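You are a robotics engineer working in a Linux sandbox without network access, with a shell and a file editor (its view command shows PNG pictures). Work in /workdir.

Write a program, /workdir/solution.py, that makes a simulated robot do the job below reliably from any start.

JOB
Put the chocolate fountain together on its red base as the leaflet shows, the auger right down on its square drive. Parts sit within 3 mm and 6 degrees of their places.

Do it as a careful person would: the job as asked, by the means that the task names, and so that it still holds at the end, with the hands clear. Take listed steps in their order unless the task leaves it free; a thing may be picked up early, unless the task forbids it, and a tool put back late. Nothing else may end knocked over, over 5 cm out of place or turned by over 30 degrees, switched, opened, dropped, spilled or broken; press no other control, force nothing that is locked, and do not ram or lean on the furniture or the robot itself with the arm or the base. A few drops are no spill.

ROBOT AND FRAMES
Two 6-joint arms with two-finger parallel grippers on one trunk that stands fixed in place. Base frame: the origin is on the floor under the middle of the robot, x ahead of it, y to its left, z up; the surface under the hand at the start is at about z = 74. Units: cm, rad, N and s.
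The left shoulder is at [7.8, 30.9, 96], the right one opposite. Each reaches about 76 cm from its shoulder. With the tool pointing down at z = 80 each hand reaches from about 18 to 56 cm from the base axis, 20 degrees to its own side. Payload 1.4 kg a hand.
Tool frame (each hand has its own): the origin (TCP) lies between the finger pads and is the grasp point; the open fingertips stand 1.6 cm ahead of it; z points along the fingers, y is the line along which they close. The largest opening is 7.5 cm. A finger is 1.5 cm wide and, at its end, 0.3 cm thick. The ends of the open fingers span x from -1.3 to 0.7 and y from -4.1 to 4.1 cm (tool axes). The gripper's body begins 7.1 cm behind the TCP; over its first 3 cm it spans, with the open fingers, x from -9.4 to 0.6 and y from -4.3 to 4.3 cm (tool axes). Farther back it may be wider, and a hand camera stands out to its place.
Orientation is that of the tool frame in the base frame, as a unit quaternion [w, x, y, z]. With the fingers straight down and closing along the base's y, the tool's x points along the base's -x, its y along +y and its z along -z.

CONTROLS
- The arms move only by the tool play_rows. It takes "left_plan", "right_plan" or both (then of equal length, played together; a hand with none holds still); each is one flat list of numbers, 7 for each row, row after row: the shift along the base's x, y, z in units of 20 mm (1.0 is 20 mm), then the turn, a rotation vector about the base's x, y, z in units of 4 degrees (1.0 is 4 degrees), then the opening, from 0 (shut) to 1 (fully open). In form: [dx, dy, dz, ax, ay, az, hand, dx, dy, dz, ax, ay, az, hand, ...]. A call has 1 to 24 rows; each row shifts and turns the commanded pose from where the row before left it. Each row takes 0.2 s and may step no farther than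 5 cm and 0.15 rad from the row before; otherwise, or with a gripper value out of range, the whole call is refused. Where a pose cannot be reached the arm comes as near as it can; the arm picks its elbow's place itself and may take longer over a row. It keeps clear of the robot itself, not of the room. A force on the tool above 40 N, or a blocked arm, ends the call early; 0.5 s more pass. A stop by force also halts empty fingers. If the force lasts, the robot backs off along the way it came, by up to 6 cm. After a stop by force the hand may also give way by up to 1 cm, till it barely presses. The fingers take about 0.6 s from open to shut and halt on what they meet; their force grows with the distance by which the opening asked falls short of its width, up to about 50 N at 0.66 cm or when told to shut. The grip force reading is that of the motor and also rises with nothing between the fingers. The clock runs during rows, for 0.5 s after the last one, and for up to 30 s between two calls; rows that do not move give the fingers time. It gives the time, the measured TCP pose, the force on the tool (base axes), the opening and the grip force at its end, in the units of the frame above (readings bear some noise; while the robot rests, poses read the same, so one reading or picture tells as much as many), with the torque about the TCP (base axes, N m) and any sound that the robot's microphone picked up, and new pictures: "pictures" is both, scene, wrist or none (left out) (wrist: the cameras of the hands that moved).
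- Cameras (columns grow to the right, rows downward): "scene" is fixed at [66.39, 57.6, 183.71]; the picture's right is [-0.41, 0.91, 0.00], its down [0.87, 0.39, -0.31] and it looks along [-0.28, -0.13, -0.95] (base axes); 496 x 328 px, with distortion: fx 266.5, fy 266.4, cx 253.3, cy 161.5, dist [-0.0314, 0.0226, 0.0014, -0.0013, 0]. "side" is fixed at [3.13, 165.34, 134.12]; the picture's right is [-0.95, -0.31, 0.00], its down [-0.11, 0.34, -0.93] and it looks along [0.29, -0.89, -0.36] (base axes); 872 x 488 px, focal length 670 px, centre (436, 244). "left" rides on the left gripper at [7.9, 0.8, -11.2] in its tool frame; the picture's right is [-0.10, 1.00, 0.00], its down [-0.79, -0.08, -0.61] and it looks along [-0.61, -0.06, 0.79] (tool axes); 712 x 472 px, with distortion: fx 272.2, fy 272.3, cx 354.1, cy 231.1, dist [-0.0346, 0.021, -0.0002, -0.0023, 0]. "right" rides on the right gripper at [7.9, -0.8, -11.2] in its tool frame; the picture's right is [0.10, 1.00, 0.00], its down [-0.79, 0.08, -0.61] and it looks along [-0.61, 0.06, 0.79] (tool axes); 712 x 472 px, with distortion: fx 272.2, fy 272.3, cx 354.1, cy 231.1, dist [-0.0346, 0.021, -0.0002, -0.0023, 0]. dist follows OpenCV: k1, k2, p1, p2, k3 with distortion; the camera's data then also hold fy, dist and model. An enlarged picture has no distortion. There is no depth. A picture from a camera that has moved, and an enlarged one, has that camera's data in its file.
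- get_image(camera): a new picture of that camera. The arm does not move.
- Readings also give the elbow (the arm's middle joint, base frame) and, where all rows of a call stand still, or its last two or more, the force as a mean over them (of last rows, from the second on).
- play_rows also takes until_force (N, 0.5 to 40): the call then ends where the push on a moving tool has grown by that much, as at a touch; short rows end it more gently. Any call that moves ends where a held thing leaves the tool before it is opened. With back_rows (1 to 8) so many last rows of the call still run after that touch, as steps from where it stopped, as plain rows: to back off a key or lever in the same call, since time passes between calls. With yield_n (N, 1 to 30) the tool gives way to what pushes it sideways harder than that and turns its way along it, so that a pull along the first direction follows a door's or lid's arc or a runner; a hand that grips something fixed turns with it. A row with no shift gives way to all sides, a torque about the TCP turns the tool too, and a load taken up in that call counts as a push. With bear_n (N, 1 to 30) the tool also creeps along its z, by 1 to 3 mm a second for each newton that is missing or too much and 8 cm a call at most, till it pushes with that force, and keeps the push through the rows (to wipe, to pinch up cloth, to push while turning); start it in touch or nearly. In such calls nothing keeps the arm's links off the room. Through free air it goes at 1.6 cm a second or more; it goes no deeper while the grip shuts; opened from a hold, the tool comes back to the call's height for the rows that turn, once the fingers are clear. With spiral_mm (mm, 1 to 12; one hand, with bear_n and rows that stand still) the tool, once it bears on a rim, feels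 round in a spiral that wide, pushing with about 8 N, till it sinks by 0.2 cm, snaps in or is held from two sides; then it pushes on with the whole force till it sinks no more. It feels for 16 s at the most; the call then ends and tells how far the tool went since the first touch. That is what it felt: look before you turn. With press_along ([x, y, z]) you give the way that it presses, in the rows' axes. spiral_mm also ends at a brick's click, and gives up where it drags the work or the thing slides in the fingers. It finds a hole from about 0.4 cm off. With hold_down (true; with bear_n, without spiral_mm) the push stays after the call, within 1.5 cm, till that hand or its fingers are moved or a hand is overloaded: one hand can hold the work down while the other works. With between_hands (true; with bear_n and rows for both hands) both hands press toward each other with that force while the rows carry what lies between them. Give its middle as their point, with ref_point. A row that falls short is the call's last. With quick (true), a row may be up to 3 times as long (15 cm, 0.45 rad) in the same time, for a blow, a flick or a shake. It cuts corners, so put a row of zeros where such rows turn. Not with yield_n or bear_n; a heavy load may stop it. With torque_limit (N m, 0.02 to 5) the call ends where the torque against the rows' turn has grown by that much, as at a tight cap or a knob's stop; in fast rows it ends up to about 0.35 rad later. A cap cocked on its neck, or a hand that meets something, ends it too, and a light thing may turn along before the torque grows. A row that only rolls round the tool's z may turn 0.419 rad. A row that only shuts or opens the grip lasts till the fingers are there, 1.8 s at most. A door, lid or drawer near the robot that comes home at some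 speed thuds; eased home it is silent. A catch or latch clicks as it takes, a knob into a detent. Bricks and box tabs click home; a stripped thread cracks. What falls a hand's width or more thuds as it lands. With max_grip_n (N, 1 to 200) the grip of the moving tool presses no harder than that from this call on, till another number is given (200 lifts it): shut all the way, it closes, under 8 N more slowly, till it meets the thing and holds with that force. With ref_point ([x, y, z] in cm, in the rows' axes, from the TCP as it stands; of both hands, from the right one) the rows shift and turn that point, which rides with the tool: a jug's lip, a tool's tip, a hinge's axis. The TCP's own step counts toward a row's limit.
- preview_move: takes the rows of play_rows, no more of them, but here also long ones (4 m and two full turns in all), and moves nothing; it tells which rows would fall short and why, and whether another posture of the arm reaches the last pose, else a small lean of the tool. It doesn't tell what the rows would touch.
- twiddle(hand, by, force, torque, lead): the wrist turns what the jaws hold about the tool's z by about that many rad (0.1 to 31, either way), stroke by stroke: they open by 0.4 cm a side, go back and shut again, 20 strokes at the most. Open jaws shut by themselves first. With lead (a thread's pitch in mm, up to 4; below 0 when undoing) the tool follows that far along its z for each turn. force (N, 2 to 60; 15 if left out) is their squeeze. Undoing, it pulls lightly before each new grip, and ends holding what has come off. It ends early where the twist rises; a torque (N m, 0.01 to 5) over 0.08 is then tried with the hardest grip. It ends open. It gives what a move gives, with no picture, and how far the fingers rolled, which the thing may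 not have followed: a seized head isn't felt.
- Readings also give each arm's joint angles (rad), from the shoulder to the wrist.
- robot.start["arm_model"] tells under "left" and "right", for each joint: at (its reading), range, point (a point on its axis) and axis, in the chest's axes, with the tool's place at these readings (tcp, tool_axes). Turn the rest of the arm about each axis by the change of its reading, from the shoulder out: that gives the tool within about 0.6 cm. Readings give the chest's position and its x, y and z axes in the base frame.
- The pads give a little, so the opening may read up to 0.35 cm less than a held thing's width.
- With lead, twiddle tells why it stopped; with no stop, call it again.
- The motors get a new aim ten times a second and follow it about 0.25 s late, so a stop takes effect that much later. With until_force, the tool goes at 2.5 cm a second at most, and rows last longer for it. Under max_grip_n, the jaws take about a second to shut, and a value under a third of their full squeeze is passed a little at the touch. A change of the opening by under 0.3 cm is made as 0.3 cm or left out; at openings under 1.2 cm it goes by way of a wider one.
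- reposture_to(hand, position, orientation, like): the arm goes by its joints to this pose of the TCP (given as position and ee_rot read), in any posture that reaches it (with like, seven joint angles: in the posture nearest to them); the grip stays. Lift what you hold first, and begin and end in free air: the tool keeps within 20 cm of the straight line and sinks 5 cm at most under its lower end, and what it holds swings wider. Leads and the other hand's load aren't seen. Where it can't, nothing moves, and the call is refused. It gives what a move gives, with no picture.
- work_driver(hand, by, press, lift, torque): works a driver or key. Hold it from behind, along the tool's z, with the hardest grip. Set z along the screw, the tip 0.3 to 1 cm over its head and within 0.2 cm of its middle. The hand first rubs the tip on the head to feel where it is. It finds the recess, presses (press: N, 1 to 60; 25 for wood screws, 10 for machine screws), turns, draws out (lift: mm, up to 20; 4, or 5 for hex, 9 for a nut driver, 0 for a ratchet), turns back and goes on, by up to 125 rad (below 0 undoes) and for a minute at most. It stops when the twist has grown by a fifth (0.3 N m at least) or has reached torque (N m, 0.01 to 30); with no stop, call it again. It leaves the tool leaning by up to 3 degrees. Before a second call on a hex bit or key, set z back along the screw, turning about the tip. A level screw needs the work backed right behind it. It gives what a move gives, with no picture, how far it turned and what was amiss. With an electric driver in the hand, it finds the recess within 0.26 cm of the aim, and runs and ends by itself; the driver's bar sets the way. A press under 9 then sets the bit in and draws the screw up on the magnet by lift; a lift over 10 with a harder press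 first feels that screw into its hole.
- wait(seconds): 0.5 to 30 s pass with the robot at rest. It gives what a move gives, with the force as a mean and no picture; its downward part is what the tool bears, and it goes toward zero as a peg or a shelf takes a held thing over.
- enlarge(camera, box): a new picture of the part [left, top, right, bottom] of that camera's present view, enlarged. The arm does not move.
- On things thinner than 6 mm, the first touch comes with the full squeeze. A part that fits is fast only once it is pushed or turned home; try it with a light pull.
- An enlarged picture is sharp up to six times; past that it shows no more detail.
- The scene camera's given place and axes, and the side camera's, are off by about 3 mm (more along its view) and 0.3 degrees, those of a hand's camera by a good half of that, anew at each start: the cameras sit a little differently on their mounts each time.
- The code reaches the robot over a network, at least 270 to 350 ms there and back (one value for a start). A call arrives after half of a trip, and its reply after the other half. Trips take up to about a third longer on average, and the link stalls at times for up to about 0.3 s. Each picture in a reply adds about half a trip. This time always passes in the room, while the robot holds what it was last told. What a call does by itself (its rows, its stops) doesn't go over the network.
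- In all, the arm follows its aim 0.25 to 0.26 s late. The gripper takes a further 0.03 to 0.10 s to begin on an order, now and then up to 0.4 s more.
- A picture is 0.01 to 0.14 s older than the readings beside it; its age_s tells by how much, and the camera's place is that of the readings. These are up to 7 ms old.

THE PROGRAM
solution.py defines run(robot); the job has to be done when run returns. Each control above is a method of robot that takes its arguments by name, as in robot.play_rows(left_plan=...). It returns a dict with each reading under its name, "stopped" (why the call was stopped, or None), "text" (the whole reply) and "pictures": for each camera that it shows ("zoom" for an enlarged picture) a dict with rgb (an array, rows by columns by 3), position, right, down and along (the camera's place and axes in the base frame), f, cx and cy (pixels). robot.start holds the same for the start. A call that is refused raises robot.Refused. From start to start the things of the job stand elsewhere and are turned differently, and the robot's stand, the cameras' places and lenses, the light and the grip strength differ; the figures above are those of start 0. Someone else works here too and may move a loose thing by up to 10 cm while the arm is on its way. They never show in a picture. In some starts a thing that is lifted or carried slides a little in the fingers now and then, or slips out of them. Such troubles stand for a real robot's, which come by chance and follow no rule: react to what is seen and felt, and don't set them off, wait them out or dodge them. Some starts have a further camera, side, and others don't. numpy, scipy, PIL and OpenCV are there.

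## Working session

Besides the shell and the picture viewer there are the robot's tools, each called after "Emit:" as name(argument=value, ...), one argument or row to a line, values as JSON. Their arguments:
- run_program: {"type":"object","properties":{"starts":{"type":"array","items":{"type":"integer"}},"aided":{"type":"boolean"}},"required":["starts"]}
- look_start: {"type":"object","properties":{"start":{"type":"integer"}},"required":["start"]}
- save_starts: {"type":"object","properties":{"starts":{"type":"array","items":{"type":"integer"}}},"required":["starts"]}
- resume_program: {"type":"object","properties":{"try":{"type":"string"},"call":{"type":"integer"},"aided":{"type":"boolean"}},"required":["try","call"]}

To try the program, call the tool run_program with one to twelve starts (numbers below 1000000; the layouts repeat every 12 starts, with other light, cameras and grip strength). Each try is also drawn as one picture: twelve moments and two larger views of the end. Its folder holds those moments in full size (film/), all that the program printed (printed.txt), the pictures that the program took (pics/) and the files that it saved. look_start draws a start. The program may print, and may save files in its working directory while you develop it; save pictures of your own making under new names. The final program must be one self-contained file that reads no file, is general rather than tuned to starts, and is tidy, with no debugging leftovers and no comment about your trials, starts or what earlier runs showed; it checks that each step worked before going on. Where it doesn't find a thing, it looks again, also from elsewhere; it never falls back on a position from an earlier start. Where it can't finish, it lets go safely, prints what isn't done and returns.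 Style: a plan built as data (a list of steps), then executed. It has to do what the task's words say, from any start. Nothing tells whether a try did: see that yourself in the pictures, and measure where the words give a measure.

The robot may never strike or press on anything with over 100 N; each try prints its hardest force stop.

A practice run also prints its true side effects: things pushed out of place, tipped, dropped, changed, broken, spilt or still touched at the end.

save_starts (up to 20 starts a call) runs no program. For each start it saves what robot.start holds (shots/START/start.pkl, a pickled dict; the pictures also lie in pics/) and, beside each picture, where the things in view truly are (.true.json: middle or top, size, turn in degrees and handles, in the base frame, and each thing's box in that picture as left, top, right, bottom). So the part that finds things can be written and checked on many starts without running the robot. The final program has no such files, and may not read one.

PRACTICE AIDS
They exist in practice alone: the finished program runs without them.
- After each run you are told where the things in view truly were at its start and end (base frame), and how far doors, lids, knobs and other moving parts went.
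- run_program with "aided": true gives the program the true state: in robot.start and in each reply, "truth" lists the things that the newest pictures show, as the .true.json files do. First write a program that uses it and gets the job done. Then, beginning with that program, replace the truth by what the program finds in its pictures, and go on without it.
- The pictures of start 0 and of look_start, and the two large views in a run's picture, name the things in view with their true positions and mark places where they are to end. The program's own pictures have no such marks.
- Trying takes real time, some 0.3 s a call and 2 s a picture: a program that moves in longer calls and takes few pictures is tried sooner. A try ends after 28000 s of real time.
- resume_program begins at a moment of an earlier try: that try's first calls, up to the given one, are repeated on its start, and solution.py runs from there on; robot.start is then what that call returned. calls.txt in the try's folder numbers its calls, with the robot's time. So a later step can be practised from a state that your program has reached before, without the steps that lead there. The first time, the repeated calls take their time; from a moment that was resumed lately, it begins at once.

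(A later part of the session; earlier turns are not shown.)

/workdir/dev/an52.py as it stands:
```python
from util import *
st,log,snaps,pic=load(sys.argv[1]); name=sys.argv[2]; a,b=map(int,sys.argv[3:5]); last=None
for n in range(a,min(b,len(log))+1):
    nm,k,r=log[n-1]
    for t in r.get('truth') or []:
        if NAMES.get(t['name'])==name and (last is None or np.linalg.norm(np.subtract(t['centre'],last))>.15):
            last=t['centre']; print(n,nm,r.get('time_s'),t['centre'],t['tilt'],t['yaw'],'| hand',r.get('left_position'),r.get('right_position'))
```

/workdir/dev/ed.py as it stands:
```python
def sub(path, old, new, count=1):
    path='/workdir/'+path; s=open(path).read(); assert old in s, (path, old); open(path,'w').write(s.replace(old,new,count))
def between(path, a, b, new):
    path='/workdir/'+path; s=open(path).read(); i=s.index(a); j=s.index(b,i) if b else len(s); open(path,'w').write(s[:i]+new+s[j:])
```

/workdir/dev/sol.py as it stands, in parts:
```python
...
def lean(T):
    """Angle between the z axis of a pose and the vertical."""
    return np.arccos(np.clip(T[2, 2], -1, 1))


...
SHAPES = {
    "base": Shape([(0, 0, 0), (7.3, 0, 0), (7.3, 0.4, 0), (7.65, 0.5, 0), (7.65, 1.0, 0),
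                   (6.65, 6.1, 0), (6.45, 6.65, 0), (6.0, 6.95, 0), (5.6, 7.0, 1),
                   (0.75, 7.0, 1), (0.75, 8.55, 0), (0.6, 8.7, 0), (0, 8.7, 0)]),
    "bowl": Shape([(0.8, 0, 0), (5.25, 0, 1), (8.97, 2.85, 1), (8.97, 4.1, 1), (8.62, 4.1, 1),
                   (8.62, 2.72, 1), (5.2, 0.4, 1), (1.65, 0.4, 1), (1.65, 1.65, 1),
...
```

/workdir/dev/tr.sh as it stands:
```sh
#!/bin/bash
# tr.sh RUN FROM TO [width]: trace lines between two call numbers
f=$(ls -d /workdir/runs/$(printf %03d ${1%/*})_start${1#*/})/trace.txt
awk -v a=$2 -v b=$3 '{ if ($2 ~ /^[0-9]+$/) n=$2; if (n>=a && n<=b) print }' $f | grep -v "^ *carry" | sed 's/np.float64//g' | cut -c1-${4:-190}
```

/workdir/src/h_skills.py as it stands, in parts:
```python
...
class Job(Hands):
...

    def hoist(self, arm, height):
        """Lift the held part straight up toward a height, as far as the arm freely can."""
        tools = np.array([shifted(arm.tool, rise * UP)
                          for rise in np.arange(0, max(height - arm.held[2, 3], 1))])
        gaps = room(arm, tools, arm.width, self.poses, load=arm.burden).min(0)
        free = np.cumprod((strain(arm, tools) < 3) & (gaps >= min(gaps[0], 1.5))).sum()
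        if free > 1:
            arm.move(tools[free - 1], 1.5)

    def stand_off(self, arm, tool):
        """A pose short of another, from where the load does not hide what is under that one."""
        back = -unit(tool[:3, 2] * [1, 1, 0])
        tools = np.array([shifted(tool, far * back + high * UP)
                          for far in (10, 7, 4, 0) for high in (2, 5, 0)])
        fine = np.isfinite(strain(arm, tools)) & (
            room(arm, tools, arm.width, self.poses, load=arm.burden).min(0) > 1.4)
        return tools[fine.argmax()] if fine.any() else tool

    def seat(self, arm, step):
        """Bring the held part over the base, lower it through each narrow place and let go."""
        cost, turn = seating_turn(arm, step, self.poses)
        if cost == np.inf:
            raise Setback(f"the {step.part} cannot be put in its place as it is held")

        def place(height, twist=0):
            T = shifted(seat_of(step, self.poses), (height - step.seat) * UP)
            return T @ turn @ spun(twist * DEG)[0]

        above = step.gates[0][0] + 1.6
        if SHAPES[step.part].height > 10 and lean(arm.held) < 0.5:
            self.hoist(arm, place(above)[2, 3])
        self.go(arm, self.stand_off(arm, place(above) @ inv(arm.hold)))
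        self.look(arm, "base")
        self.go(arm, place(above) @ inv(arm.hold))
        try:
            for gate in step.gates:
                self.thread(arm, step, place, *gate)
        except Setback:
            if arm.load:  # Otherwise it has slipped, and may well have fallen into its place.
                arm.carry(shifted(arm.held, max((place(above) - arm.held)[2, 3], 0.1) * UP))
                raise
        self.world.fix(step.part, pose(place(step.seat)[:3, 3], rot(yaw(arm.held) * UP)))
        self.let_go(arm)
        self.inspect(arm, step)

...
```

Emit:
run_program(
  starts=[72,73,74,75,76,77,78,79,81,82,83,51],
  aided=true,
)

```text
start 72: the program ran to its end; ended at 420 s after 241 calls; force stops 0; side effects: none; picture: runs/022_start72/film.png
truly, at the start (base frame, cm): fountain base middle [38.0, 51.8, 79.1], turned -83.0 degrees; fountain bowl middle [35.5, 72.9, 76.1], turned -176.0 degrees; fountain auger middle [27.3, 23.1, 83.2], turned -87.0 degrees; fountain tower middle [22.7, 52.8, 81.7], turned -172.0 degrees; large fountain tier middle [40.7, 34.6, 75.6], turned -90.0 degrees; middle fountain tier middle [48.8, 14.4, 75.6], turned -132.0 degrees; small fountain tier middle [58.2, 49.8, 75.6], turned -110.0 degrees; fountain crown middle [52.1, 83.7, 75.3], turned -61.0 degrees; peg board middle [27.0, 28.1, 75.1], turned -87.0 degrees
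truly, at the end (base frame, cm): fountain base middle [38.0, 51.8, 79.1], turned -83.0 degrees; fountain bowl middle [38.5, 51.9, 83.1], turned 159.0 degrees; fountain auger middle [38.5, 51.9, 91.0], turned 6.0 degrees; fountain tower middle [38.5, 51.9, 89.1], turned 109.0 degrees; large fountain tier middle [40.7, 34.6, 75.6], turned -90.0 degrees; middle fountain tier middle [48.8, 14.4, 75.6], turned -132.0 degrees; small fountain tier middle [58.2, 49.8, 75.6], turned -110.0 degrees; fountain crown middle [53.3, 79.0, 75.3], turned -47.0 degrees; press barrel middle [28.5, -66.0, 79.0], turned -90.0 degrees
   STOPPED 41 stopped in row 6 (left hand): the held thing left the tool; the comman
bowl: the crown is not where it was
INJECTED drop auger 117 [27.1, 23.7, 84.3] of 85.6
auger: the auger is not where it was
INJECTED drop tower 186 [22.5, 53.2, 87.9] of 100.3
tower: the tower is not where it was
Not fitted: large, middle, small, crown (TEST ENDS: tower is on)
real 652s calls 241 cpu 54 {'play_rows': 353, 'get_image': 90, 'enlarge': 50, 'wait': 78}

start 73: the program ran to its end; ended at 556 s after 381 calls; force stops 0; side effects: fountain tower on the floor; picture: runs/022_start73/film.png
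truly, at the start (base frame, cm): fountain base middle [39.4, 45.4, 79.1], turned -92.0 degrees; fountain bowl middle [30.4, 72.4, 76.1], turned -60.0 degrees; fountain auger middle [29.4, 15.2, 83.2], turned -85.0 degrees; fountain tower middle [26.4, 44.2, 81.7], turned -3.0 degrees; large fountain tier middle [47.8, 27.0, 75.6], turned -76.0 degrees; middle fountain tier middle [43.0, 4.1, 75.6], turned 27.0 degrees; small fountain tier middle [52.1, 60.4, 75.6], turned -82.0 degrees; fountain crown middle [54.1, 41.2, 75.3], turned 168.0 degrees; peg board middle [28.9, 20.1, 75.1], turned -85.0 degrees
truly, at the end (base frame, cm): fountain base middle [39.4, 45.4, 79.1], turned -92.0 degrees; fountain bowl middle [39.9, 45.4, 83.1], turned -95.0 degrees; fountain auger middle [39.9, 45.4, 91.0], turned -1.0 degrees; fountain tower middle [38.2, 40.5, 2.2], turned 85.0 degrees; large fountain tier middle [47.8, 27.0, 75.6], turned -76.0 degrees; middle fountain tier middle [43.0, 4.1, 75.6], turned 27.0 degrees; small fountain tier middle [52.1, 60.4, 75.6], turned -82.0 degrees; fountain crown middle [54.1, 41.2, 75.3], turned 168.0 degrees; press barrel middle [28.5, -71.0, 79.0], turned -90.0 degrees; press piston middle [28.5, -60.0, 75.5], turned -90.0 degrees; barrel seal middle [28.5, -49.0, 74.2], turned -90.0 degrees
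INJECTED drop auger 97 [29.4, 15.1, 83.7] of 84.6
auger: the auger is not where it was
INJECTED drop tower 224 [26.0, 44.1, 86.7] of 100.3
tower: the tower is not where it was
tower: the tower is not where it was
tower: the tower cannot be taken as it seems to lie
Not fitted: tower, large, middle, small, crown (TEST ENDS: long search)
real 1134s calls 381 cpu 119 {'play_rows': 387, 'get_image': 99, 'enlarge': 290, 'wait': 80}

start 74: the program ran to its end; ended at 746 s after 322 calls; force stops 0; side effects: none; picture: runs/022_start74/film.png
truly, at the start (base frame, cm): fountain base middle [48.0, 9.7, 79.1], turned -132.0 degrees; fountain bowl middle [64.5, 26.2, 76.1], turned 38.0 degrees; fountain auger middle [22.9, -8.3, 83.2], turned -146.0 degrees; fountain tower middle [29.9, -6.7, 82.7], turned -142.0 degrees; large fountain tier middle [55.5, -18.7, 75.6], turned 54.0 degrees; middle fountain tier middle [36.3, -24.3, 75.6], turned -126.0 degrees; small fountain tier middle [64.1, -6.4, 75.6], turned -42.0 degrees; fountain crown middle [76.1, 10.3, 75.3], turned 43.0 degrees; peg board middle [27.0, -5.4, 75.1], turned -146.0 degrees
truly, at the end (base frame, cm): fountain base middle [48.0, 9.7, 79.1], turned -132.0 degrees; fountain bowl middle [48.3, 9.4, 83.1], turned 13.0 degrees; fountain auger middle [10.6, 14.7, 5.7], turned -142.0 degrees; fountain tower middle [29.9, -6.7, 82.7], turned -143.0 degrees; large fountain tier middle [55.5, -18.7, 75.6], turned 54.0 degrees; middle fountain tier middle [36.3, -24.3, 75.6], turned -126.0 degrees; small fountain tier middle [64.1, -6.4, 75.6], turned -42.0 degrees; fountain crown middle [53.1, -6.4, 75.3], turned 51.0 degrees; star die middle [-18.0, -66.8, 77.1], turned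 -135.0 degrees; leaflet middle [-1.5, -93.2, 87.3], turned -135.0 degrees; parts block middle [-21.6, -70.4, 75.5], turned -135.0 degrees
INJECTED drop auger 123 [22.9, -7.8, 83.3] of 85.3
auger: the auger is not where it was
Not fitted: auger, tower, large, middle, small, crown (TEST ENDS: long search)
real 1690s calls 322 cpu 392 {'play_rows': 298, 'get_image': 61, 'enlarge': 595, 'wait': 43}

start 75: the program ran to its end; ended at 623 s after 380 calls; force stops 0; side effects: fountain tower on the floor; picture: runs/022_start75/film.png
truly, at the start (base frame, cm): fountain base middle [51.5, 6.5, 79.1], turned -137.0 degrees; fountain bowl middle [66.6, 25.4, 76.1], turned -53.0 degrees; fountain auger middle [25.8, -5.8, 83.2], turned -138.0 degrees; fountain tower middle [43.3, 17.0, 81.7], turned -29.0 degrees; large fountain tier middle [41.3, -15.1, 75.6], turned -130.0 degrees; middle fountain tier middle [34.6, -35.8, 75.6], turned -20.0 degrees; small fountain tier middle [66.3, -7.0, 75.6], turned 131.0 degrees; fountain crown middle [72.9, 3.8, 75.3], turned 77.0 degrees; peg board middle [29.5, -2.5, 75.1], turned -138.0 degrees
truly, at the end (base frame, cm): fountain base middle [51.5, 6.5, 79.1], turned -137.0 degrees; fountain bowl middle [51.8, 6.2, 83.1], turned -73.0 degrees; fountain auger middle [51.7, 6.2, 91.0], turned -140.0 degrees; fountain tower middle [28.9, 20.4, 2.2], turned -96.0 degrees; large fountain tier middle [41.3, -15.1, 75.6], turned -130.0 degrees; middle fountain tier middle [34.6, -35.8, 75.6], turned -20.0 degrees; small fountain tier middle [66.3, -7.0, 75.6], turned 131.0 degrees; fountain crown middle [52.3, 21.8, 75.3], turned 48.0 degrees; star die middle [-18.0, -66.8, 77.1], turned -135.0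 degrees; barrel seal middle [-21.6, -54.8, 74.2], turned -135.0 degrees; parts block middle [-21.6, -70.4, 75.5], turned -135.0 degrees; leaflet middle [-1.5, -93.2, 87.3], turned -135.0 degrees
INJECTED drop auger 129 [26.7, -6.7, 84.4] of 84.6
auger: the auger is not where it was
INJECTED drop tower 199 [43.7, 16.4, 86.2] of 99.9
tower: the tower is not where it was
tower: the tower is not where it was
Not fitted: tower, large, middle, small, crown (TEST ENDS: long search)
real 1253s calls 380 cpu 173 {'play_rows': 347, 'get_image': 89, 'enlarge': 355, 'wait': 64}

start 76: the program ran to its end; ended at 461 s after 272 calls; force stops 0; side effects: none; picture: runs/022_start76/film.png
truly, at the start (base frame, cm): fountain base middle [37.8, 45.4, 79.1], turned -86.0 degrees; fountain bowl middle [32.5, 70.1, 76.1], turned -86.0 degrees; fountain auger middle [29.2, 16.7, 83.2], turned -90.0 degrees; fountain tower middle [30.1, 22.1, 82.7], turned -106.0 degrees; large fountain tier middle [42.0, 28.0, 75.6], turned -91.0 degrees; middle fountain tier middle [56.9, 10.4, 75.6], turned 120.0 degrees; small fountain tier middle [57.9, 55.4, 75.6], turned -106.0 degrees; fountain crown middle [58.5, 71.1, 75.3], turned 85.0 degrees; peg board middle [29.2, 21.7, 75.1], turned -90.0 degrees
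truly, at the end (base frame, cm): fountain base middle [37.8, 45.4, 79.1], turned -86.0 degrees; fountain bowl middle [38.3, 45.4, 83.1], turned -118.0 degrees; fountain auger middle [38.3, 45.5, 91.0], turned 4.0 degrees; fountain tower middle [38.3, 45.5, 89.1], turned -30.0 degrees; large fountain tier middle [42.0, 28.0, 75.6], turned -91.0 degrees; middle fountain tier middle [56.9, 10.4, 75.6], turned 120.0 degrees; small fountain tier middle [57.9, 55.4, 75.6], turned -106.0 degrees; fountain crown middle [58.5, 71.1, 75.3], turned 85.0 degrees; press barrel middle [28.5, -71.0, 79.0], turned -90.0 degrees; press piston middle [28.5, -60.0, 75.5], turned -90.0 degrees; barrel seal middle [28.5, -49.0, 74.2], turned -90.0 degrees
INJECTED drop auger 90 [29.6, 16.5, 84.7] of 84.7
auger: the auger is not where it was
INJECTED drop tower 206 [30.1, 22.2, 81.8] of 100.2
tower: the tower is not where it was
Not fitted: large, middle, small, crown (TEST ENDS: tower is on)
real 775s calls 272 cpu 95 {'play_rows': 341, 'get_image': 83, 'enlarge': 127, 'wait': 70}

start 77: the program ran to its end; ended at 622 s after 353 calls; force stops 0; side effects: fountain tower on the floor; picture: runs/022_start77/film.png
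truly, at the start (base frame, cm): fountain base middle [51.1, 6.6, 79.1], turned -137.0 degrees; fountain bowl middle [64.0, 25.0, 76.1], turned -135.0 degrees; fountain auger middle [25.0, -8.8, 83.2], turned -144.0 degrees; fountain tower middle [37.3, 11.7, 81.7], turned -160.0 degrees; large fountain tier middle [49.6, -18.9, 75.6], turned -144.0 degrees; middle fountain tier middle [30.4, -26.8, 75.6], turned -23.0 degrees; small fountain tier middle [71.6, 8.7, 75.6], turned 52.0 degrees; fountain crown middle [59.9, -4.0, 75.3], turned -38.0 degrees; peg board middle [29.0, -5.9, 75.1], turned -144.0 degrees
truly, at the end (base frame, cm): fountain base middle [51.1, 6.6, 79.1], turned -137.0 degrees; fountain bowl middle [51.4, 6.3, 83.1], turned -175.0 degrees; fountain auger middle [51.4, 6.3, 91.0], turned -137.0 degrees; fountain tower middle [21.8, 32.1, 2.2], turned 176.0 degrees; large fountain tier middle [49.6, -18.9, 75.6], turned -144.0 degrees; middle fountain tier middle [30.4, -26.8, 75.6], turned -23.0 degrees; small fountain tier middle [71.6, 8.7, 75.6], turned 52.0 degrees; fountain crown middle [40.9, -8.7, 75.3], turned -14.0 degrees; star die middle [-18.0, -66.8, 77.1], turned -135.0 degrees; leaflet middle [-1.5, -93.2, 87.3], turned -135.0 degrees; parts block middle [-21.6, -70.4, 75.5], turned -135.0 degrees
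INJECTED drop tower 160 [36.8, 11.4, 81.4] of 100.4
tower: the tower is not where it was
tower: the tower cannot be taken as it seems to lie
Not fitted: tower, large, middle, small, crown (TEST ENDS: long search)
real 1263s calls 353 cpu 184 {'play_rows': 325, 'get_image': 77, 'enlarge': 376, 'wait': 54}

start 78: the program ran to its end; ended at 694 s after 368 calls; force stops 0; side effects: fountain tower on the floor; picture: runs/022_start78/film.png
truly, at the start (base frame, cm): fountain base middle [51.9, 10.7, 79.1], turned 39.0 degrees; fountain bowl middle [67.6, 28.7, 76.1], turned -38.0 degrees; fountain auger middle [27.9, -6.1, 83.2], turned -137.0 degrees; fountain tower middle [35.1, 4.7, 82.7], turned 51.0 degrees; large fountain tier middle [46.0, -13.8, 75.6], turned 53.0 degrees; middle fountain tier middle [32.3, -24.1, 75.6], turned -140.0 degrees; small fountain tier middle [66.8, -5.7, 75.6], turned -74.0 degrees; fountain crown middle [77.7, 12.2, 75.3], turned 136.0 degrees; peg board middle [31.6, -2.6, 75.1], turned -137.0 degrees
truly, at the end (base frame, cm): fountain base middle [51.9, 10.7, 79.1], turned 39.0 degrees; fountain bowl middle [51.6, 11.0, 83.1], turned -59.0 degrees; fountain auger middle [51.7, 11.0, 91.0], turned -143.0 degrees; fountain tower middle [12.4, 23.5, 2.2], turned 61.0 degrees; large fountain tier middle [46.0, -13.8, 75.6], turned 53.0 degrees; middle fountain tier middle [32.3, -24.1, 75.6], turned -140.0 degrees; small fountain tier middle [66.8, -5.7, 75.6], turned -74.0 degrees; fountain crown middle [59.1, -11.9, 75.3], turned 120.0 degrees; star die middle [-18.0, -66.8, 77.1], turned -135.0 degrees; leaflet middle [-1.5, -93.2, 87.3], turned -135.0 degrees; parts block middle [-21.6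, -70.4, 75.5], turned -135.0 degrees
INJECTED drop tower 162 [35.1, 4.6, 83.1] of 100.0
tower: the tower is not where it was
tower: the tower is not where it was
Not fitted: tower, large, middle, small, crown (TEST ENDS: long search)
real 1415s calls 368 cpu 219 {'play_rows': 370, 'get_image': 79, 'enlarge': 453, 'wait': 59}

start 79: the program ran to its end; ended at 743 s after 321 calls; force stops 0; side effects: fountain auger on the floor; picture: runs/022_start79/film.png
truly, at the start (base frame, cm): fountain base middle [50.8, 9.1, 79.1], turned -153.0 degrees; fountain bowl middle [65.5, 29.1, 76.1], turned 169.0 degrees; fountain auger middle [25.7, -5.8, 83.2], turned -132.0 degrees; fountain tower middle [36.5, -10.5, 81.7], turned -136.0 degrees; large fountain tier middle [46.0, -18.9, 75.6], turned -39.0 degrees; middle fountain tier middle [31.0, -32.0, 75.6], turned -162.0 degrees; small fountain tier middle [69.0, -0.3, 75.6], turned -9.0 degrees; fountain crown middle [79.7, 19.5, 75.3], turned 136.0 degrees; peg board middle [29.1, -2.1, 75.1], turned -132.0 degrees
truly, at the end (base frame, cm): fountain base middle [50.8, 9.1, 79.1], turned -153.0 degrees; fountain bowl middle [51.0, 8.6, 83.1], turned 143.0 degrees; fountain auger middle [19.3, 28.7, 1.1], turned -132.0 degrees; fountain tower middle [36.5, -10.5, 81.7], turned -136.0 degrees; large fountain tier middle [46.0, -18.9, 75.6], turned -39.0 degrees; middle fountain tier middle [31.0, -32.0, 75.6], turned -162.0 degrees; small fountain tier middle [69.0, -0.3, 75.6], turned -9.0 degrees; fountain crown middle [62.5, 32.8, 75.3], turned 173.0 degrees; star die middle [-18.0, -66.8, 77.1], turned -135.0 degrees; leaflet middle [-1.5, -93.2, 87.3], turned -135.0 degrees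; parts block middle [-21.6, -70.4, 75.5], turned -135.0 degrees
INJECTED drop auger 122 [26.2, -5.5, 84.9] of 84.8
auger: the auger is not where it was
Not fitted: auger, tower, large, middle, small, crown (TEST ENDS: long search)
real 1578s calls 321 cpu 407 {'play_rows': 264, 'get_image': 64, 'enlarge': 488, 'wait': 41}

start 81: the program ran to its end; ended at 599 s after 367 calls; force stops 0; side effects: fountain tower is still touched; picture: runs/022_start81/film.png
truly, at the start (base frame, cm): fountain base middle [40.2, 46.8, 79.1], turned -85.0 degrees; fountain bowl middle [38.3, 78.7, 76.1], turned -77.0 degrees; fountain auger middle [33.2, 16.6, 83.2], turned -91.0 degrees; fountain tower middle [31.0, 23.3, 82.7], turned -71.0 degrees; large fountain tier middle [52.9, 27.9, 75.6], turned -117.0 degrees; middle fountain tier middle [53.1, 9.6, 75.6], turned -76.0 degrees; small fountain tier middle [58.9, 50.2, 75.6], turned -63.0 degrees; fountain crown middle [58.1, 78.1, 75.3], turned 77.0 degrees; barrel seal middle [33.5, -49.0, 74.2], turned -90.0 degrees; star die middle [44.5, -55.0, 77.1], turned -90.0 degrees; parts block middle [44.5, -60.0, 75.5], turned -90.0 degrees; press piston middle [33.5, -60.0, 75.5], turned -90.0 degrees; press barrel middle [33.5, -71.0, 79.0], turned -90.0 degrees; peg board middle [33.3, 21.6, 75.1], turned -91.0 degrees
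truly, at the end (base frame, cm): fountain base middle [40.2, 46.8, 79.1], turned -85.0 degrees; fountain bowl middle [40.6, 46.9, 83.1], turned -112.0 degrees; fountain auger middle [40.6, 46.9, 91.0], turned 5.0 degrees; fountain tower middle [23.7, 24.3, 79.0], turned -76.0 degrees; large fountain tier middle [52.9, 27.9, 75.6], turned -117.0 degrees; middle fountain tier middle [53.1, 9.6, 75.6], turned -76.0 degrees; small fountain tier middle [58.9, 50.2, 75.6], turned -63.0 degrees; fountain crown middle [49.5, 70.4, 75.3], turned 99.0 degrees
bowl: the crown has been moved
INJECTED drop auger 128 [33.8, 15.4, 84.3] of 84.6
auger: the auger is not where it was
INJECTED drop tower 204 [31.4, 22.3, 85.7] of 100.2
tower: the tower is not where it was
tower: the tower cannot be taken as it seems to lie
Not fitted: tower, large, middle, small, crown (TEST ENDS: long search)
real 1266s calls 367 cpu 152 {'play_rows': 370, 'get_image': 95, 'enlarge': 393, 'wait': 74}

start 82: the program ran to its end; ended at 656 s after 373 calls; force stops 0; side effects: fountain tower on the floor; picture: runs/022_start82/film.png
truly, at the start (base frame, cm): fountain base middle [51.1, 6.9, 79.1], turned -136.0 degrees; fountain bowl middle [63.6, 27.8, 76.1], turned -84.0 degrees; fountain auger middle [26.9, -7.4, 83.2], turned -160.0 degrees; fountain tower middle [41.0, 17.0, 81.7], turned 178.0 degrees; large fountain tier middle [48.6, -17.8, 75.6], turned 52.0 degrees; middle fountain tier middle [36.9, -30.7, 75.6], turned 127.0 degrees; small fountain tier middle [63.9, -3.8, 75.6], turned 174.0 degrees; fountain crown middle [73.0, 8.0, 75.3], turned -134.0 degrees; peg board middle [31.6, -5.7, 75.1], turned -160.0 degrees
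truly, at the end (base frame, cm): fountain base middle [51.1, 6.9, 79.1], turned -136.0 degrees; fountain bowl middle [51.4, 6.5, 83.1], turned -109.0 degrees; fountain auger middle [51.4, 6.6, 91.0], turned -141.0 degrees; fountain tower middle [-39.0, 49.3, 2.2], turned -166.0 degrees; large fountain tier middle [48.6, -17.8, 75.6], turned 52.0 degrees; middle fountain tier middle [36.9, -30.7, 75.6], turned 127.0 degrees; small fountain tier middle [63.9, -3.8, 75.6], turned 174.0 degrees; fountain crown middle [50.4, 23.3, 75.3], turned 172.0 degrees; star die middle [-18.0, -66.8, 77.1], turned -135.0 degrees; leaflet middle [-1.5, -93.2, 87.3], turned -135.0 degrees; parts block middle [-21.6, -70.4, 75.5], turned -135.0 degrees
bowl: the crown is out of reach for that grasp
INJECTED drop tower 172 [40.2, 17.5, 85.0] of 100.0
tower: the tower is not where it was
Not fitted: tower, large, middle, small, crown (TEST ENDS: long search)
real 1322s calls 373 cpu 197 {'play_rows': 331, 'get_image': 82, 'enlarge': 402, 'wait': 64}

start 83: the program ran to its end; ended at 797 s after 373 calls; force stops 0; side effects: none; picture: runs/022_start83/film.png
truly, at the start (base frame, cm): fountain base middle [53.6, 8.4, 79.1], turned 137.0 degrees; fountain bowl middle [69.0, 24.9, 76.1], turned -146.0 degrees; fountain auger middle [24.4, -9.0, 83.2], turned -134.0 degrees; fountain tower middle [34.1, 10.3, 81.7], turned -176.0 degrees; large fountain tier middle [51.6, -16.4, 75.6], turned -138.0 degrees; middle fountain tier middle [40.1, -26.7, 75.6], turned -126.0 degrees; small fountain tier middle [64.3, -7.7, 75.6], turned -155.0 degrees; fountain crown middle [71.4, 0.7, 75.3], turned -75.0 degrees; peg board middle [27.9, -5.4, 75.1], turned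 -134.0 degrees
truly, at the end (base frame, cm): fountain base middle [53.6, 8.4, 79.1], turned 137.0 degrees; fountain bowl middle [53.4, 8.1, 83.1], turned -166.0 degrees; fountain auger middle [23.6, -6.3, 83.1], turned -123.0 degrees; fountain tower middle [34.1, 10.3, 81.7], turned -176.0 degrees; large fountain tier middle [51.6, -16.4, 75.6], turned -138.0 degrees; middle fountain tier middle [40.1, -26.7, 75.6], turned -126.0 degrees; small fountain tier middle [64.2, 1.0, 75.6], turned -154.0 degrees; fountain crown middle [43.4, -6.4, 75.3], turned -24.0 degrees; star die middle [-18.0, -66.8, 77.1], turned -135.0 degrees; leaflet middle [-1.5, -93.2, 87.3], turned -135.0 degrees; parts block middle [-21.6, -70.4, 75.5], turned -135.0 degrees
bowl: the small has been moved
bowl: the bowl cannot be put in its place as it is held
INJECTED drop auger 173 [24.8, -8.5, 82.2] of 85.5
auger: the auger is not where it was
auger: the auger is not where it was
Not fitted: auger, tower, large, middle, small, crown (TEST ENDS: long search)
real 1587s calls 373 cpu 347 {'play_rows': 377, 'get_image': 77, 'enlarge': 446, 'wait': 54}

start 51: the program ran to its end; ended at 636 s after 350 calls; force stops 0; side effects: fountain tower on the floor; picture: runs/022_start51/film.png
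truly, at the start (base frame, cm): fountain base middle [51.5, 6.5, 79.1], turned -137.0 degrees; fountain bowl middle [66.6, 25.4, 76.1], turned -53.0 degrees; fountain auger middle [25.8, -5.8, 83.2], turned -138.0 degrees; fountain tower middle [43.3, 17.0, 81.7], turned -29.0 degrees; large fountain tier middle [41.3, -15.1, 75.6], turned -130.0 degrees; middle fountain tier middle [34.6, -35.8, 75.6], turned -20.0 degrees; small fountain tier middle [66.3, -7.0, 75.6], turned 131.0 degrees; fountain crown middle [72.9, 3.8, 75.3], turned 77.0 degrees; peg board middle [29.5, -2.5, 75.1], turned -138.0 degrees
truly, at the end (base frame, cm): fountain base middle [51.5, 6.5, 79.1], turned -137.0 degrees; fountain bowl middle [51.8, 6.2, 83.1], turned -75.0 degrees; fountain auger middle [51.7, 6.1, 91.0], turned -139.0 degrees; fountain tower middle [-11.3, 51.0, 2.2], turned 26.0 degrees; large fountain tier middle [41.3, -15.1, 75.6], turned -130.0 degrees; middle fountain tier middle [34.6, -35.8, 75.6], turned -20.0 degrees; small fountain tier middle [66.3, -7.0, 75.6], turned 131.0 degrees; fountain crown middle [50.8, 20.4, 75.3], turned 51.0 degrees; star die middle [-18.0, -66.8, 77.1], turned -135.0 degrees; leaflet middle [-1.5, -93.2, 87.3], turned -135.0 degrees; parts block middle [-21.6, -70.4, 75.5], turned -135.0 degrees
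bowl: the crown is out of reach for that grasp
   STOPPED 87 stopped in row 5 (left hand): the held thing left the tool; the comman
bowl: the bowl is not where it was
INJECTED drop auger 158 [25.4, -5.9, 85.3] of 84.9
auger: the auger is not where it was
INJECTED drop tower 225 [42.5, 17.4, 88.0] of 100.1
tower: the tower is not where it was
Not fitted: tower, large, middle, small, crown (TEST ENDS: long search)
real 1195s calls 350 cpu 145 {'play_rows': 413, 'get_image': 92, 'enlarge': 280, 'wait': 75}
```

```bash
cd /workdir && PYTHONPATH=dev python3 - <<'E'
from ed import *
between('src/h_skills.py','''    def hoist(self''','''    def stand_off(self''','')
sub('src/h_skills.py','''        if SHAPES[step.part].height > 10 and lean(arm.held) < 0.5:
            self.hoist(arm, place(above)[2, 3])
''','')
E
python3 build.py dev/hook.py; dev/tr.sh 22/83 20 260 230 | grep -v -E "carry|held" | cut -c1-230 | head -75; cd dev; python3 an52.py 22/83 auger 170 400 | cut -c1-100
```

```text
  hunt 21 auger True 21.7s [(25, -8, 0.56), (25, -4, 0.29), (32, 0, 0.26), (30, 4, 0.22), (34, 9, 0.36), (32, -1, 0.26), (37, 9, 0.33), (35, 7, 0.28), (30, 2, 0.2), (25, -12, 0.35)] err[0.38, 0.98, -0.01] tilt 0.2/0 yaw -179
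  hunt 22 tower True 2.6s [(34, 11, 0.83)] err[0.31, 0.57, 0.02] tilt 0.2/0
  hunt 23 crown True 3.0s [(72, 1, 0.93)] err[0.47, 0.67, 0.05] tilt 0.0/0
take 23 t=19 crown right t44 c10.6 w0.65
  look 28 r w7.5 [55.2, -0.3, 91.3] corr [0.28, 0.82, 0.03] 2.30deg bowl:0.79/467 small:0.87/198 base:0.93/156 crown:0.78/134
  look 31 r w7.5 [58.3, -9.2, 91.3] corr [-0.05, -0.05, 0.22] 0.59deg bowl:0.74/327 small:0.87/193 base:0.78/155 crown:0.80/133
  look 35 r w2.11 [65.2, -0.1, 80.2] corr [-0.03, -0.18, -0.22] 0.23deg crown:0.81/221 small:0.12/91 large:0.96/55 base:0.93/54
chase 35 t=66 small  False
  hunt 35 small True 1.2s [(65, 2, 0.85)] err[0.32, 0.64, 0.04] tilt 0.1/0
### bowl: the small has been moved
take 37 t=70 crown right t50 c11.1 w0.65
  look 41 r w2.11 [65.8, -2.0, 79.7] corr [-0.12, 0.05, -0.05] 0.12deg small:0.88/401 crown:0.71/196 large:0.89/70
  look 44 r w2.11 [68.1, -0.9, 78.2] corr [0.06, -0.02, -0.01] 0.03deg small:0.90/451 crown:0.79/216
  look 47 r w2.11 [69.1, -0.3, 77.0] corr [-0.0, 0.02, -0.03] 0.05deg small:0.92/513 crown:0.76/217
  look 51 r w0.46 [68.8, -0.3, 78.2] corr [0.01, -0.0, -0.01] 0.01deg crown:0.89/208 small:0.90/481
set_down 51 t=91 right [44.0, -6.0, 74.0]
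  look 54 r w0.46 [43.6, -8.4, 80.0] corr [-0.02, 0.02, 0.14] 0.48deg crown:0.87/206 bowl:0.80/177 large:0.94/165 base:0.89/153 middle:0.95/66 small:0.91/40 board:0.94/31
lower 54 t=98 right [44.0, -6.0, 74.0]
  look 61 r w2.18 [42.7, -11.3, 81.7] corr [-0.1, 0.21, -0.01] 0.20deg crown:0.84/229 middle:0.87/158 large:0.95/148 base:0.88/139 tower:0.90/51 board:0.95/42
park 61 t=110 right
  look 67 l w7.5 [42.0, 18.0, 95.6] corr [0.22, 0.69, -0.48] 3.48deg bowl:0.65/443 tower:0.68/212 large:0.66/154 base:0.76/136 crown:0.56/113 board:0.95/70 auger:0.43/25 small:0.36/42
  look 70 l w7.5 [39.2, 10.5, 96.8] corr [0.08, 0.11, 0.29] 0.58deg bowl:0.66/382 large:0.67/194 base:0.70/136 crown:0.56/135 middle:0.76/87 small:0.55/69 tower:0.86/56
take 70 t=134 bowl left t44 c1.9 w3.3
  look 74 l w5.5 [68.2, 25.3, 82.8] corr [0.17, -0.13, -0.04] 0.24deg bowl:0.67/506
  look 77 l w5.5 [68.1, 25.7, 78.5] corr [-0.03, 0.07, -0.04] 0.09deg bowl:0.66/529
  look 83 l w5.5 [68.5, 25.9, 76.0] corr [0.01, 0.14, -0.06] 0.07deg bowl:0.64/398
  look 91 l w3.21 [67.1, 25.8, 76.6] corr [-0.0, -0.02, 0.0] 0.02deg bowl:0.62/405
seat 91 t=165 left bowl
put_away 91 t=165 left
set_down 91 t=165 left [65.0, 27.0, 74.0]
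  look 94 l w3.21 [63.2, 26.9, 77.3] corr [-0.02, 0.08, -0.06] 0.10deg bowl:0.61/419 small:0.50/33
lower 94 t=174 left [65.0, 27.0, 74.0]
  look 101 l w5.5 [63.6, 26.9, 82.7] corr [-0.03, -0.01, 0.05] 0.16deg bowl:0.65/519 small:0.81/40
take 101 t=190 bowl left t38 c1.6 w3.3
  look 105 l w5.5 [64.0, 26.9, 83.5] corr [0.02, -0.04, 0.07] 0.09deg bowl:0.69/466 small:0.82/42
  look 108 l w5.5 [64.3, 27.1, 78.8] corr [0.02, 0.04, -0.02] 0.14deg bowl:0.62/583 small:0.77/31
  look 112 l w5.5 [64.5, 27.1, 76.4] corr [0.0, 0.04, -0.01] 0.04deg bowl:0.62/515 small:0.48/27
  look 116 l w3.21 [63.5, 27.0, 77.8] corr [-0.04, 0.01, -0.02] 0.14deg bowl:0.63/518 small:0.55/40
seat 116 t=211 left bowl
  look 119 l w3.21 [43.3, 12.5, 92.6] corr [-0.14, 0.06, -0.19] 0.13deg bowl:0.63/520 crown:0.57/120 middle:0.64/96 tower:0.80/79 large:0.78/66 base:0.79/22
thread 120 t=232 left bowl  10.0 0.13
  look 122 l w3.21 [52.8, 9.1, 87.0] corr [0.2, -0.02, 0.02] 0.17deg bowl:0.62/522 large:0.72/183 base:0.84/126 crown:0.68/88
  look 129 l w3.21 [53.3, 8.7, 88.2] corr [0.01, -0.01, 0.01] 0.06deg bowl:0.64/522 large:0.75/200 base:0.87/127 crown:0.67/50
  look 135 l w3.21 [53.2, 8.7, 85.7] corr [-0.02, -0.02, -0.04] 0.07deg bowl:0.63/522 large:0.73/170 base:0.85/125 crown:0.70/80
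home 135 t=262 left bowl 
  look 140 l w3.21 [53.3, 8.7, 83.4] corr [0.01, -0.01, 0.06] 0.06deg bowl:0.63/522 large:0.63/149 crown:0.66/83 base:0.91/55
inspect 143 t=288 left bowl
  look 145 l w5.5 [53.3, 8.6, 90.9] corr [-0.01, 0.01, -0.01] 0.07deg bowl:0.72/449 large:0.74/171
  look 148 l w5.5 [51.4, 8.8, 91.7] corr [-0.0, -0.0, -0.01] 0.06deg bowl:0.72/442 large:0.72/213 crown:0.55/97 middle:0.85/37
read_turn 148 t=294 left  drive [53.62, 8.67, 82.7]  
   turn drive 0.67 47.8 [-0.07  0.03  0.09 -0.    0.   -0.04] 
read_twirl 149 t=294 left auger
  look 152 l w5.5 [22.7, 0.3, 92.9] corr [0.08, 0.03, -0.11] 0.33deg auger:0.51/246 large:0.75/175 middle:0.68/149 board:0.93/79 crown:0.55/78
read_turn 152 t=302 left  auger [24.81, -8.03, 74.99]  
   turn auger 0.6 46.7 [-0.01 -0.61  0.07  0.    0.   -0.01] err[0.41, 0.36, 0.07] tilt 0.1/0 yaw 1
take 153 t=302 auger left t32 c1.1 w1.04
  look 157 l w3.21 [24.1, -8.1, 96.2] corr [0.13, 0.06, -0.0] 0.12deg bowl:0.63/340 large:0.69/183 auger:0.66/148 middle:0.64/144 board:0.93/132 crown:0.59/119 base:0.79/45
  look 160 l w3.21 [24.3, -8.6, 92.6] corr [0.0, -0.05, 0.05] 0.07deg bowl:0.59/298 auger:0.62/220 large:0.69/185 middle:0.65/135 crown:0.60/130 board:0.93/96 base:0.80/36
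  look 165 l w3.21 [24.4, -8.3, 90.2] corr [0.01, -0.01, -0.02] 0.11deg auger:0.59/298 bowl:0.63/276 large:0.68/156 crown:0.58/132 board:0.97/119 middle:0.71/113 small:0.66/67 base:0.82/37
  look 172 l w0.88 [24.4, -8.3, 92.8] corr [-0.02, -0.03, 0.02] 0.07deg auger:0.61/261 bowl:0.60/318 large:0.70/194 middle:0.58/142 crown:0.61/129 board:0.95/90 base:0.77/39
seat 172 t=332 left auger
### INJECTED drop auger 173 [24.8, -8.5, 82.2] of 85.5
### auger: the auger is not where it was
park 173 t=339 left 95
park 175 t=350 right 95
  hunt 186 auger False 30.7s [(32, 0, 0.25), (25, -3, 0.24), (23, -6, 0.22), (37, -22, 0.28), (31, 3, 0.25), (32, -1, 0.21), (26, -11, 0.33), (32, -1, 0.21), (37, 1, 0.25), (20, -9, 0.21)] 
  hunt 196 auger False 57.6s [(24, -8, 0.25), (32, 0, 0.26), (30, 3, 0.22), (78, -5, 0.3), (71, -12, 0.31), (22, -7, 0.32), (70, -11, 0.44), (83, -1, 0.36), (70, -14, 0.33), (78, -21, 0.4)] 
park 196 t=350 left 135
park 197 t=386 right 135
  hunt 209 auger False 37.7s [(32, 0, 0.26), (32, 0, 0.35), (39, -21, 0.28), (39, -21, 0.32), (23, -8, 0.23), (23, -6, 0.28), (31, 3, 0.22), (32, 0, 0.28), (23, -5, 0.25), (23, -6, 0.29), (26, -11, 0.32), (26, -11, 0.35), (32, 2, 
  hunt 219 auger False 100.6s [(32, 0, 0.24), (32, 0, 0.35), (79, -4, 0.3), (81, -5, 0.37), (71, -13, 0.29), (71, -11, 0.32), (43, -4, 0.23), (43, -5, 0.33), (23, -8, 0.27), (23, -5, 0.31), (70, -12, 0.34), (70, -13, 0.38), (32, 2
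park 219 t=389 left 60
park 220 t=434 right 60
  hunt 232 auger False 42.9s [(24, -5, 0.25), (23, -5, 0.33), (32, 0, 0.26), (32, 0, 0.32), (31, 3, 0.24), (32, 0, 0.29), (37, -21, 0.29), (37, -22, 0.3), (23, -7, 0.23), (24, -5, 0.28), (31, 2, 0.21), (34, 5, 0.31), (32, -1, 0.23
  hunt 242 auger False 87.7s [(24, -5, 0.27), (24, -5, 0.32), (32, 0, 0.26), (32, 0, 0.33), (25, -8, 0.25), (23, -6, 0.31), (80, -24, 0.31), (80, -24, 0.41), (71, -11, 0.32), (71, -11, 0.31), (32, -1, 0.22), (32, -1, 0.33), (70, -
170 play_rows 331.2 [24.4, -8.8, 85.7] 1 -134.0 | hand [23.35, -9.13, 93.61] [3.01, -60.58, 111.45]
173 play_rows 338.6 [23.6, -6.3, 83.1] 21 -123.0 | hand [23.41, -8.98, 98.31] [2.99, -60.58, 111.45]
```

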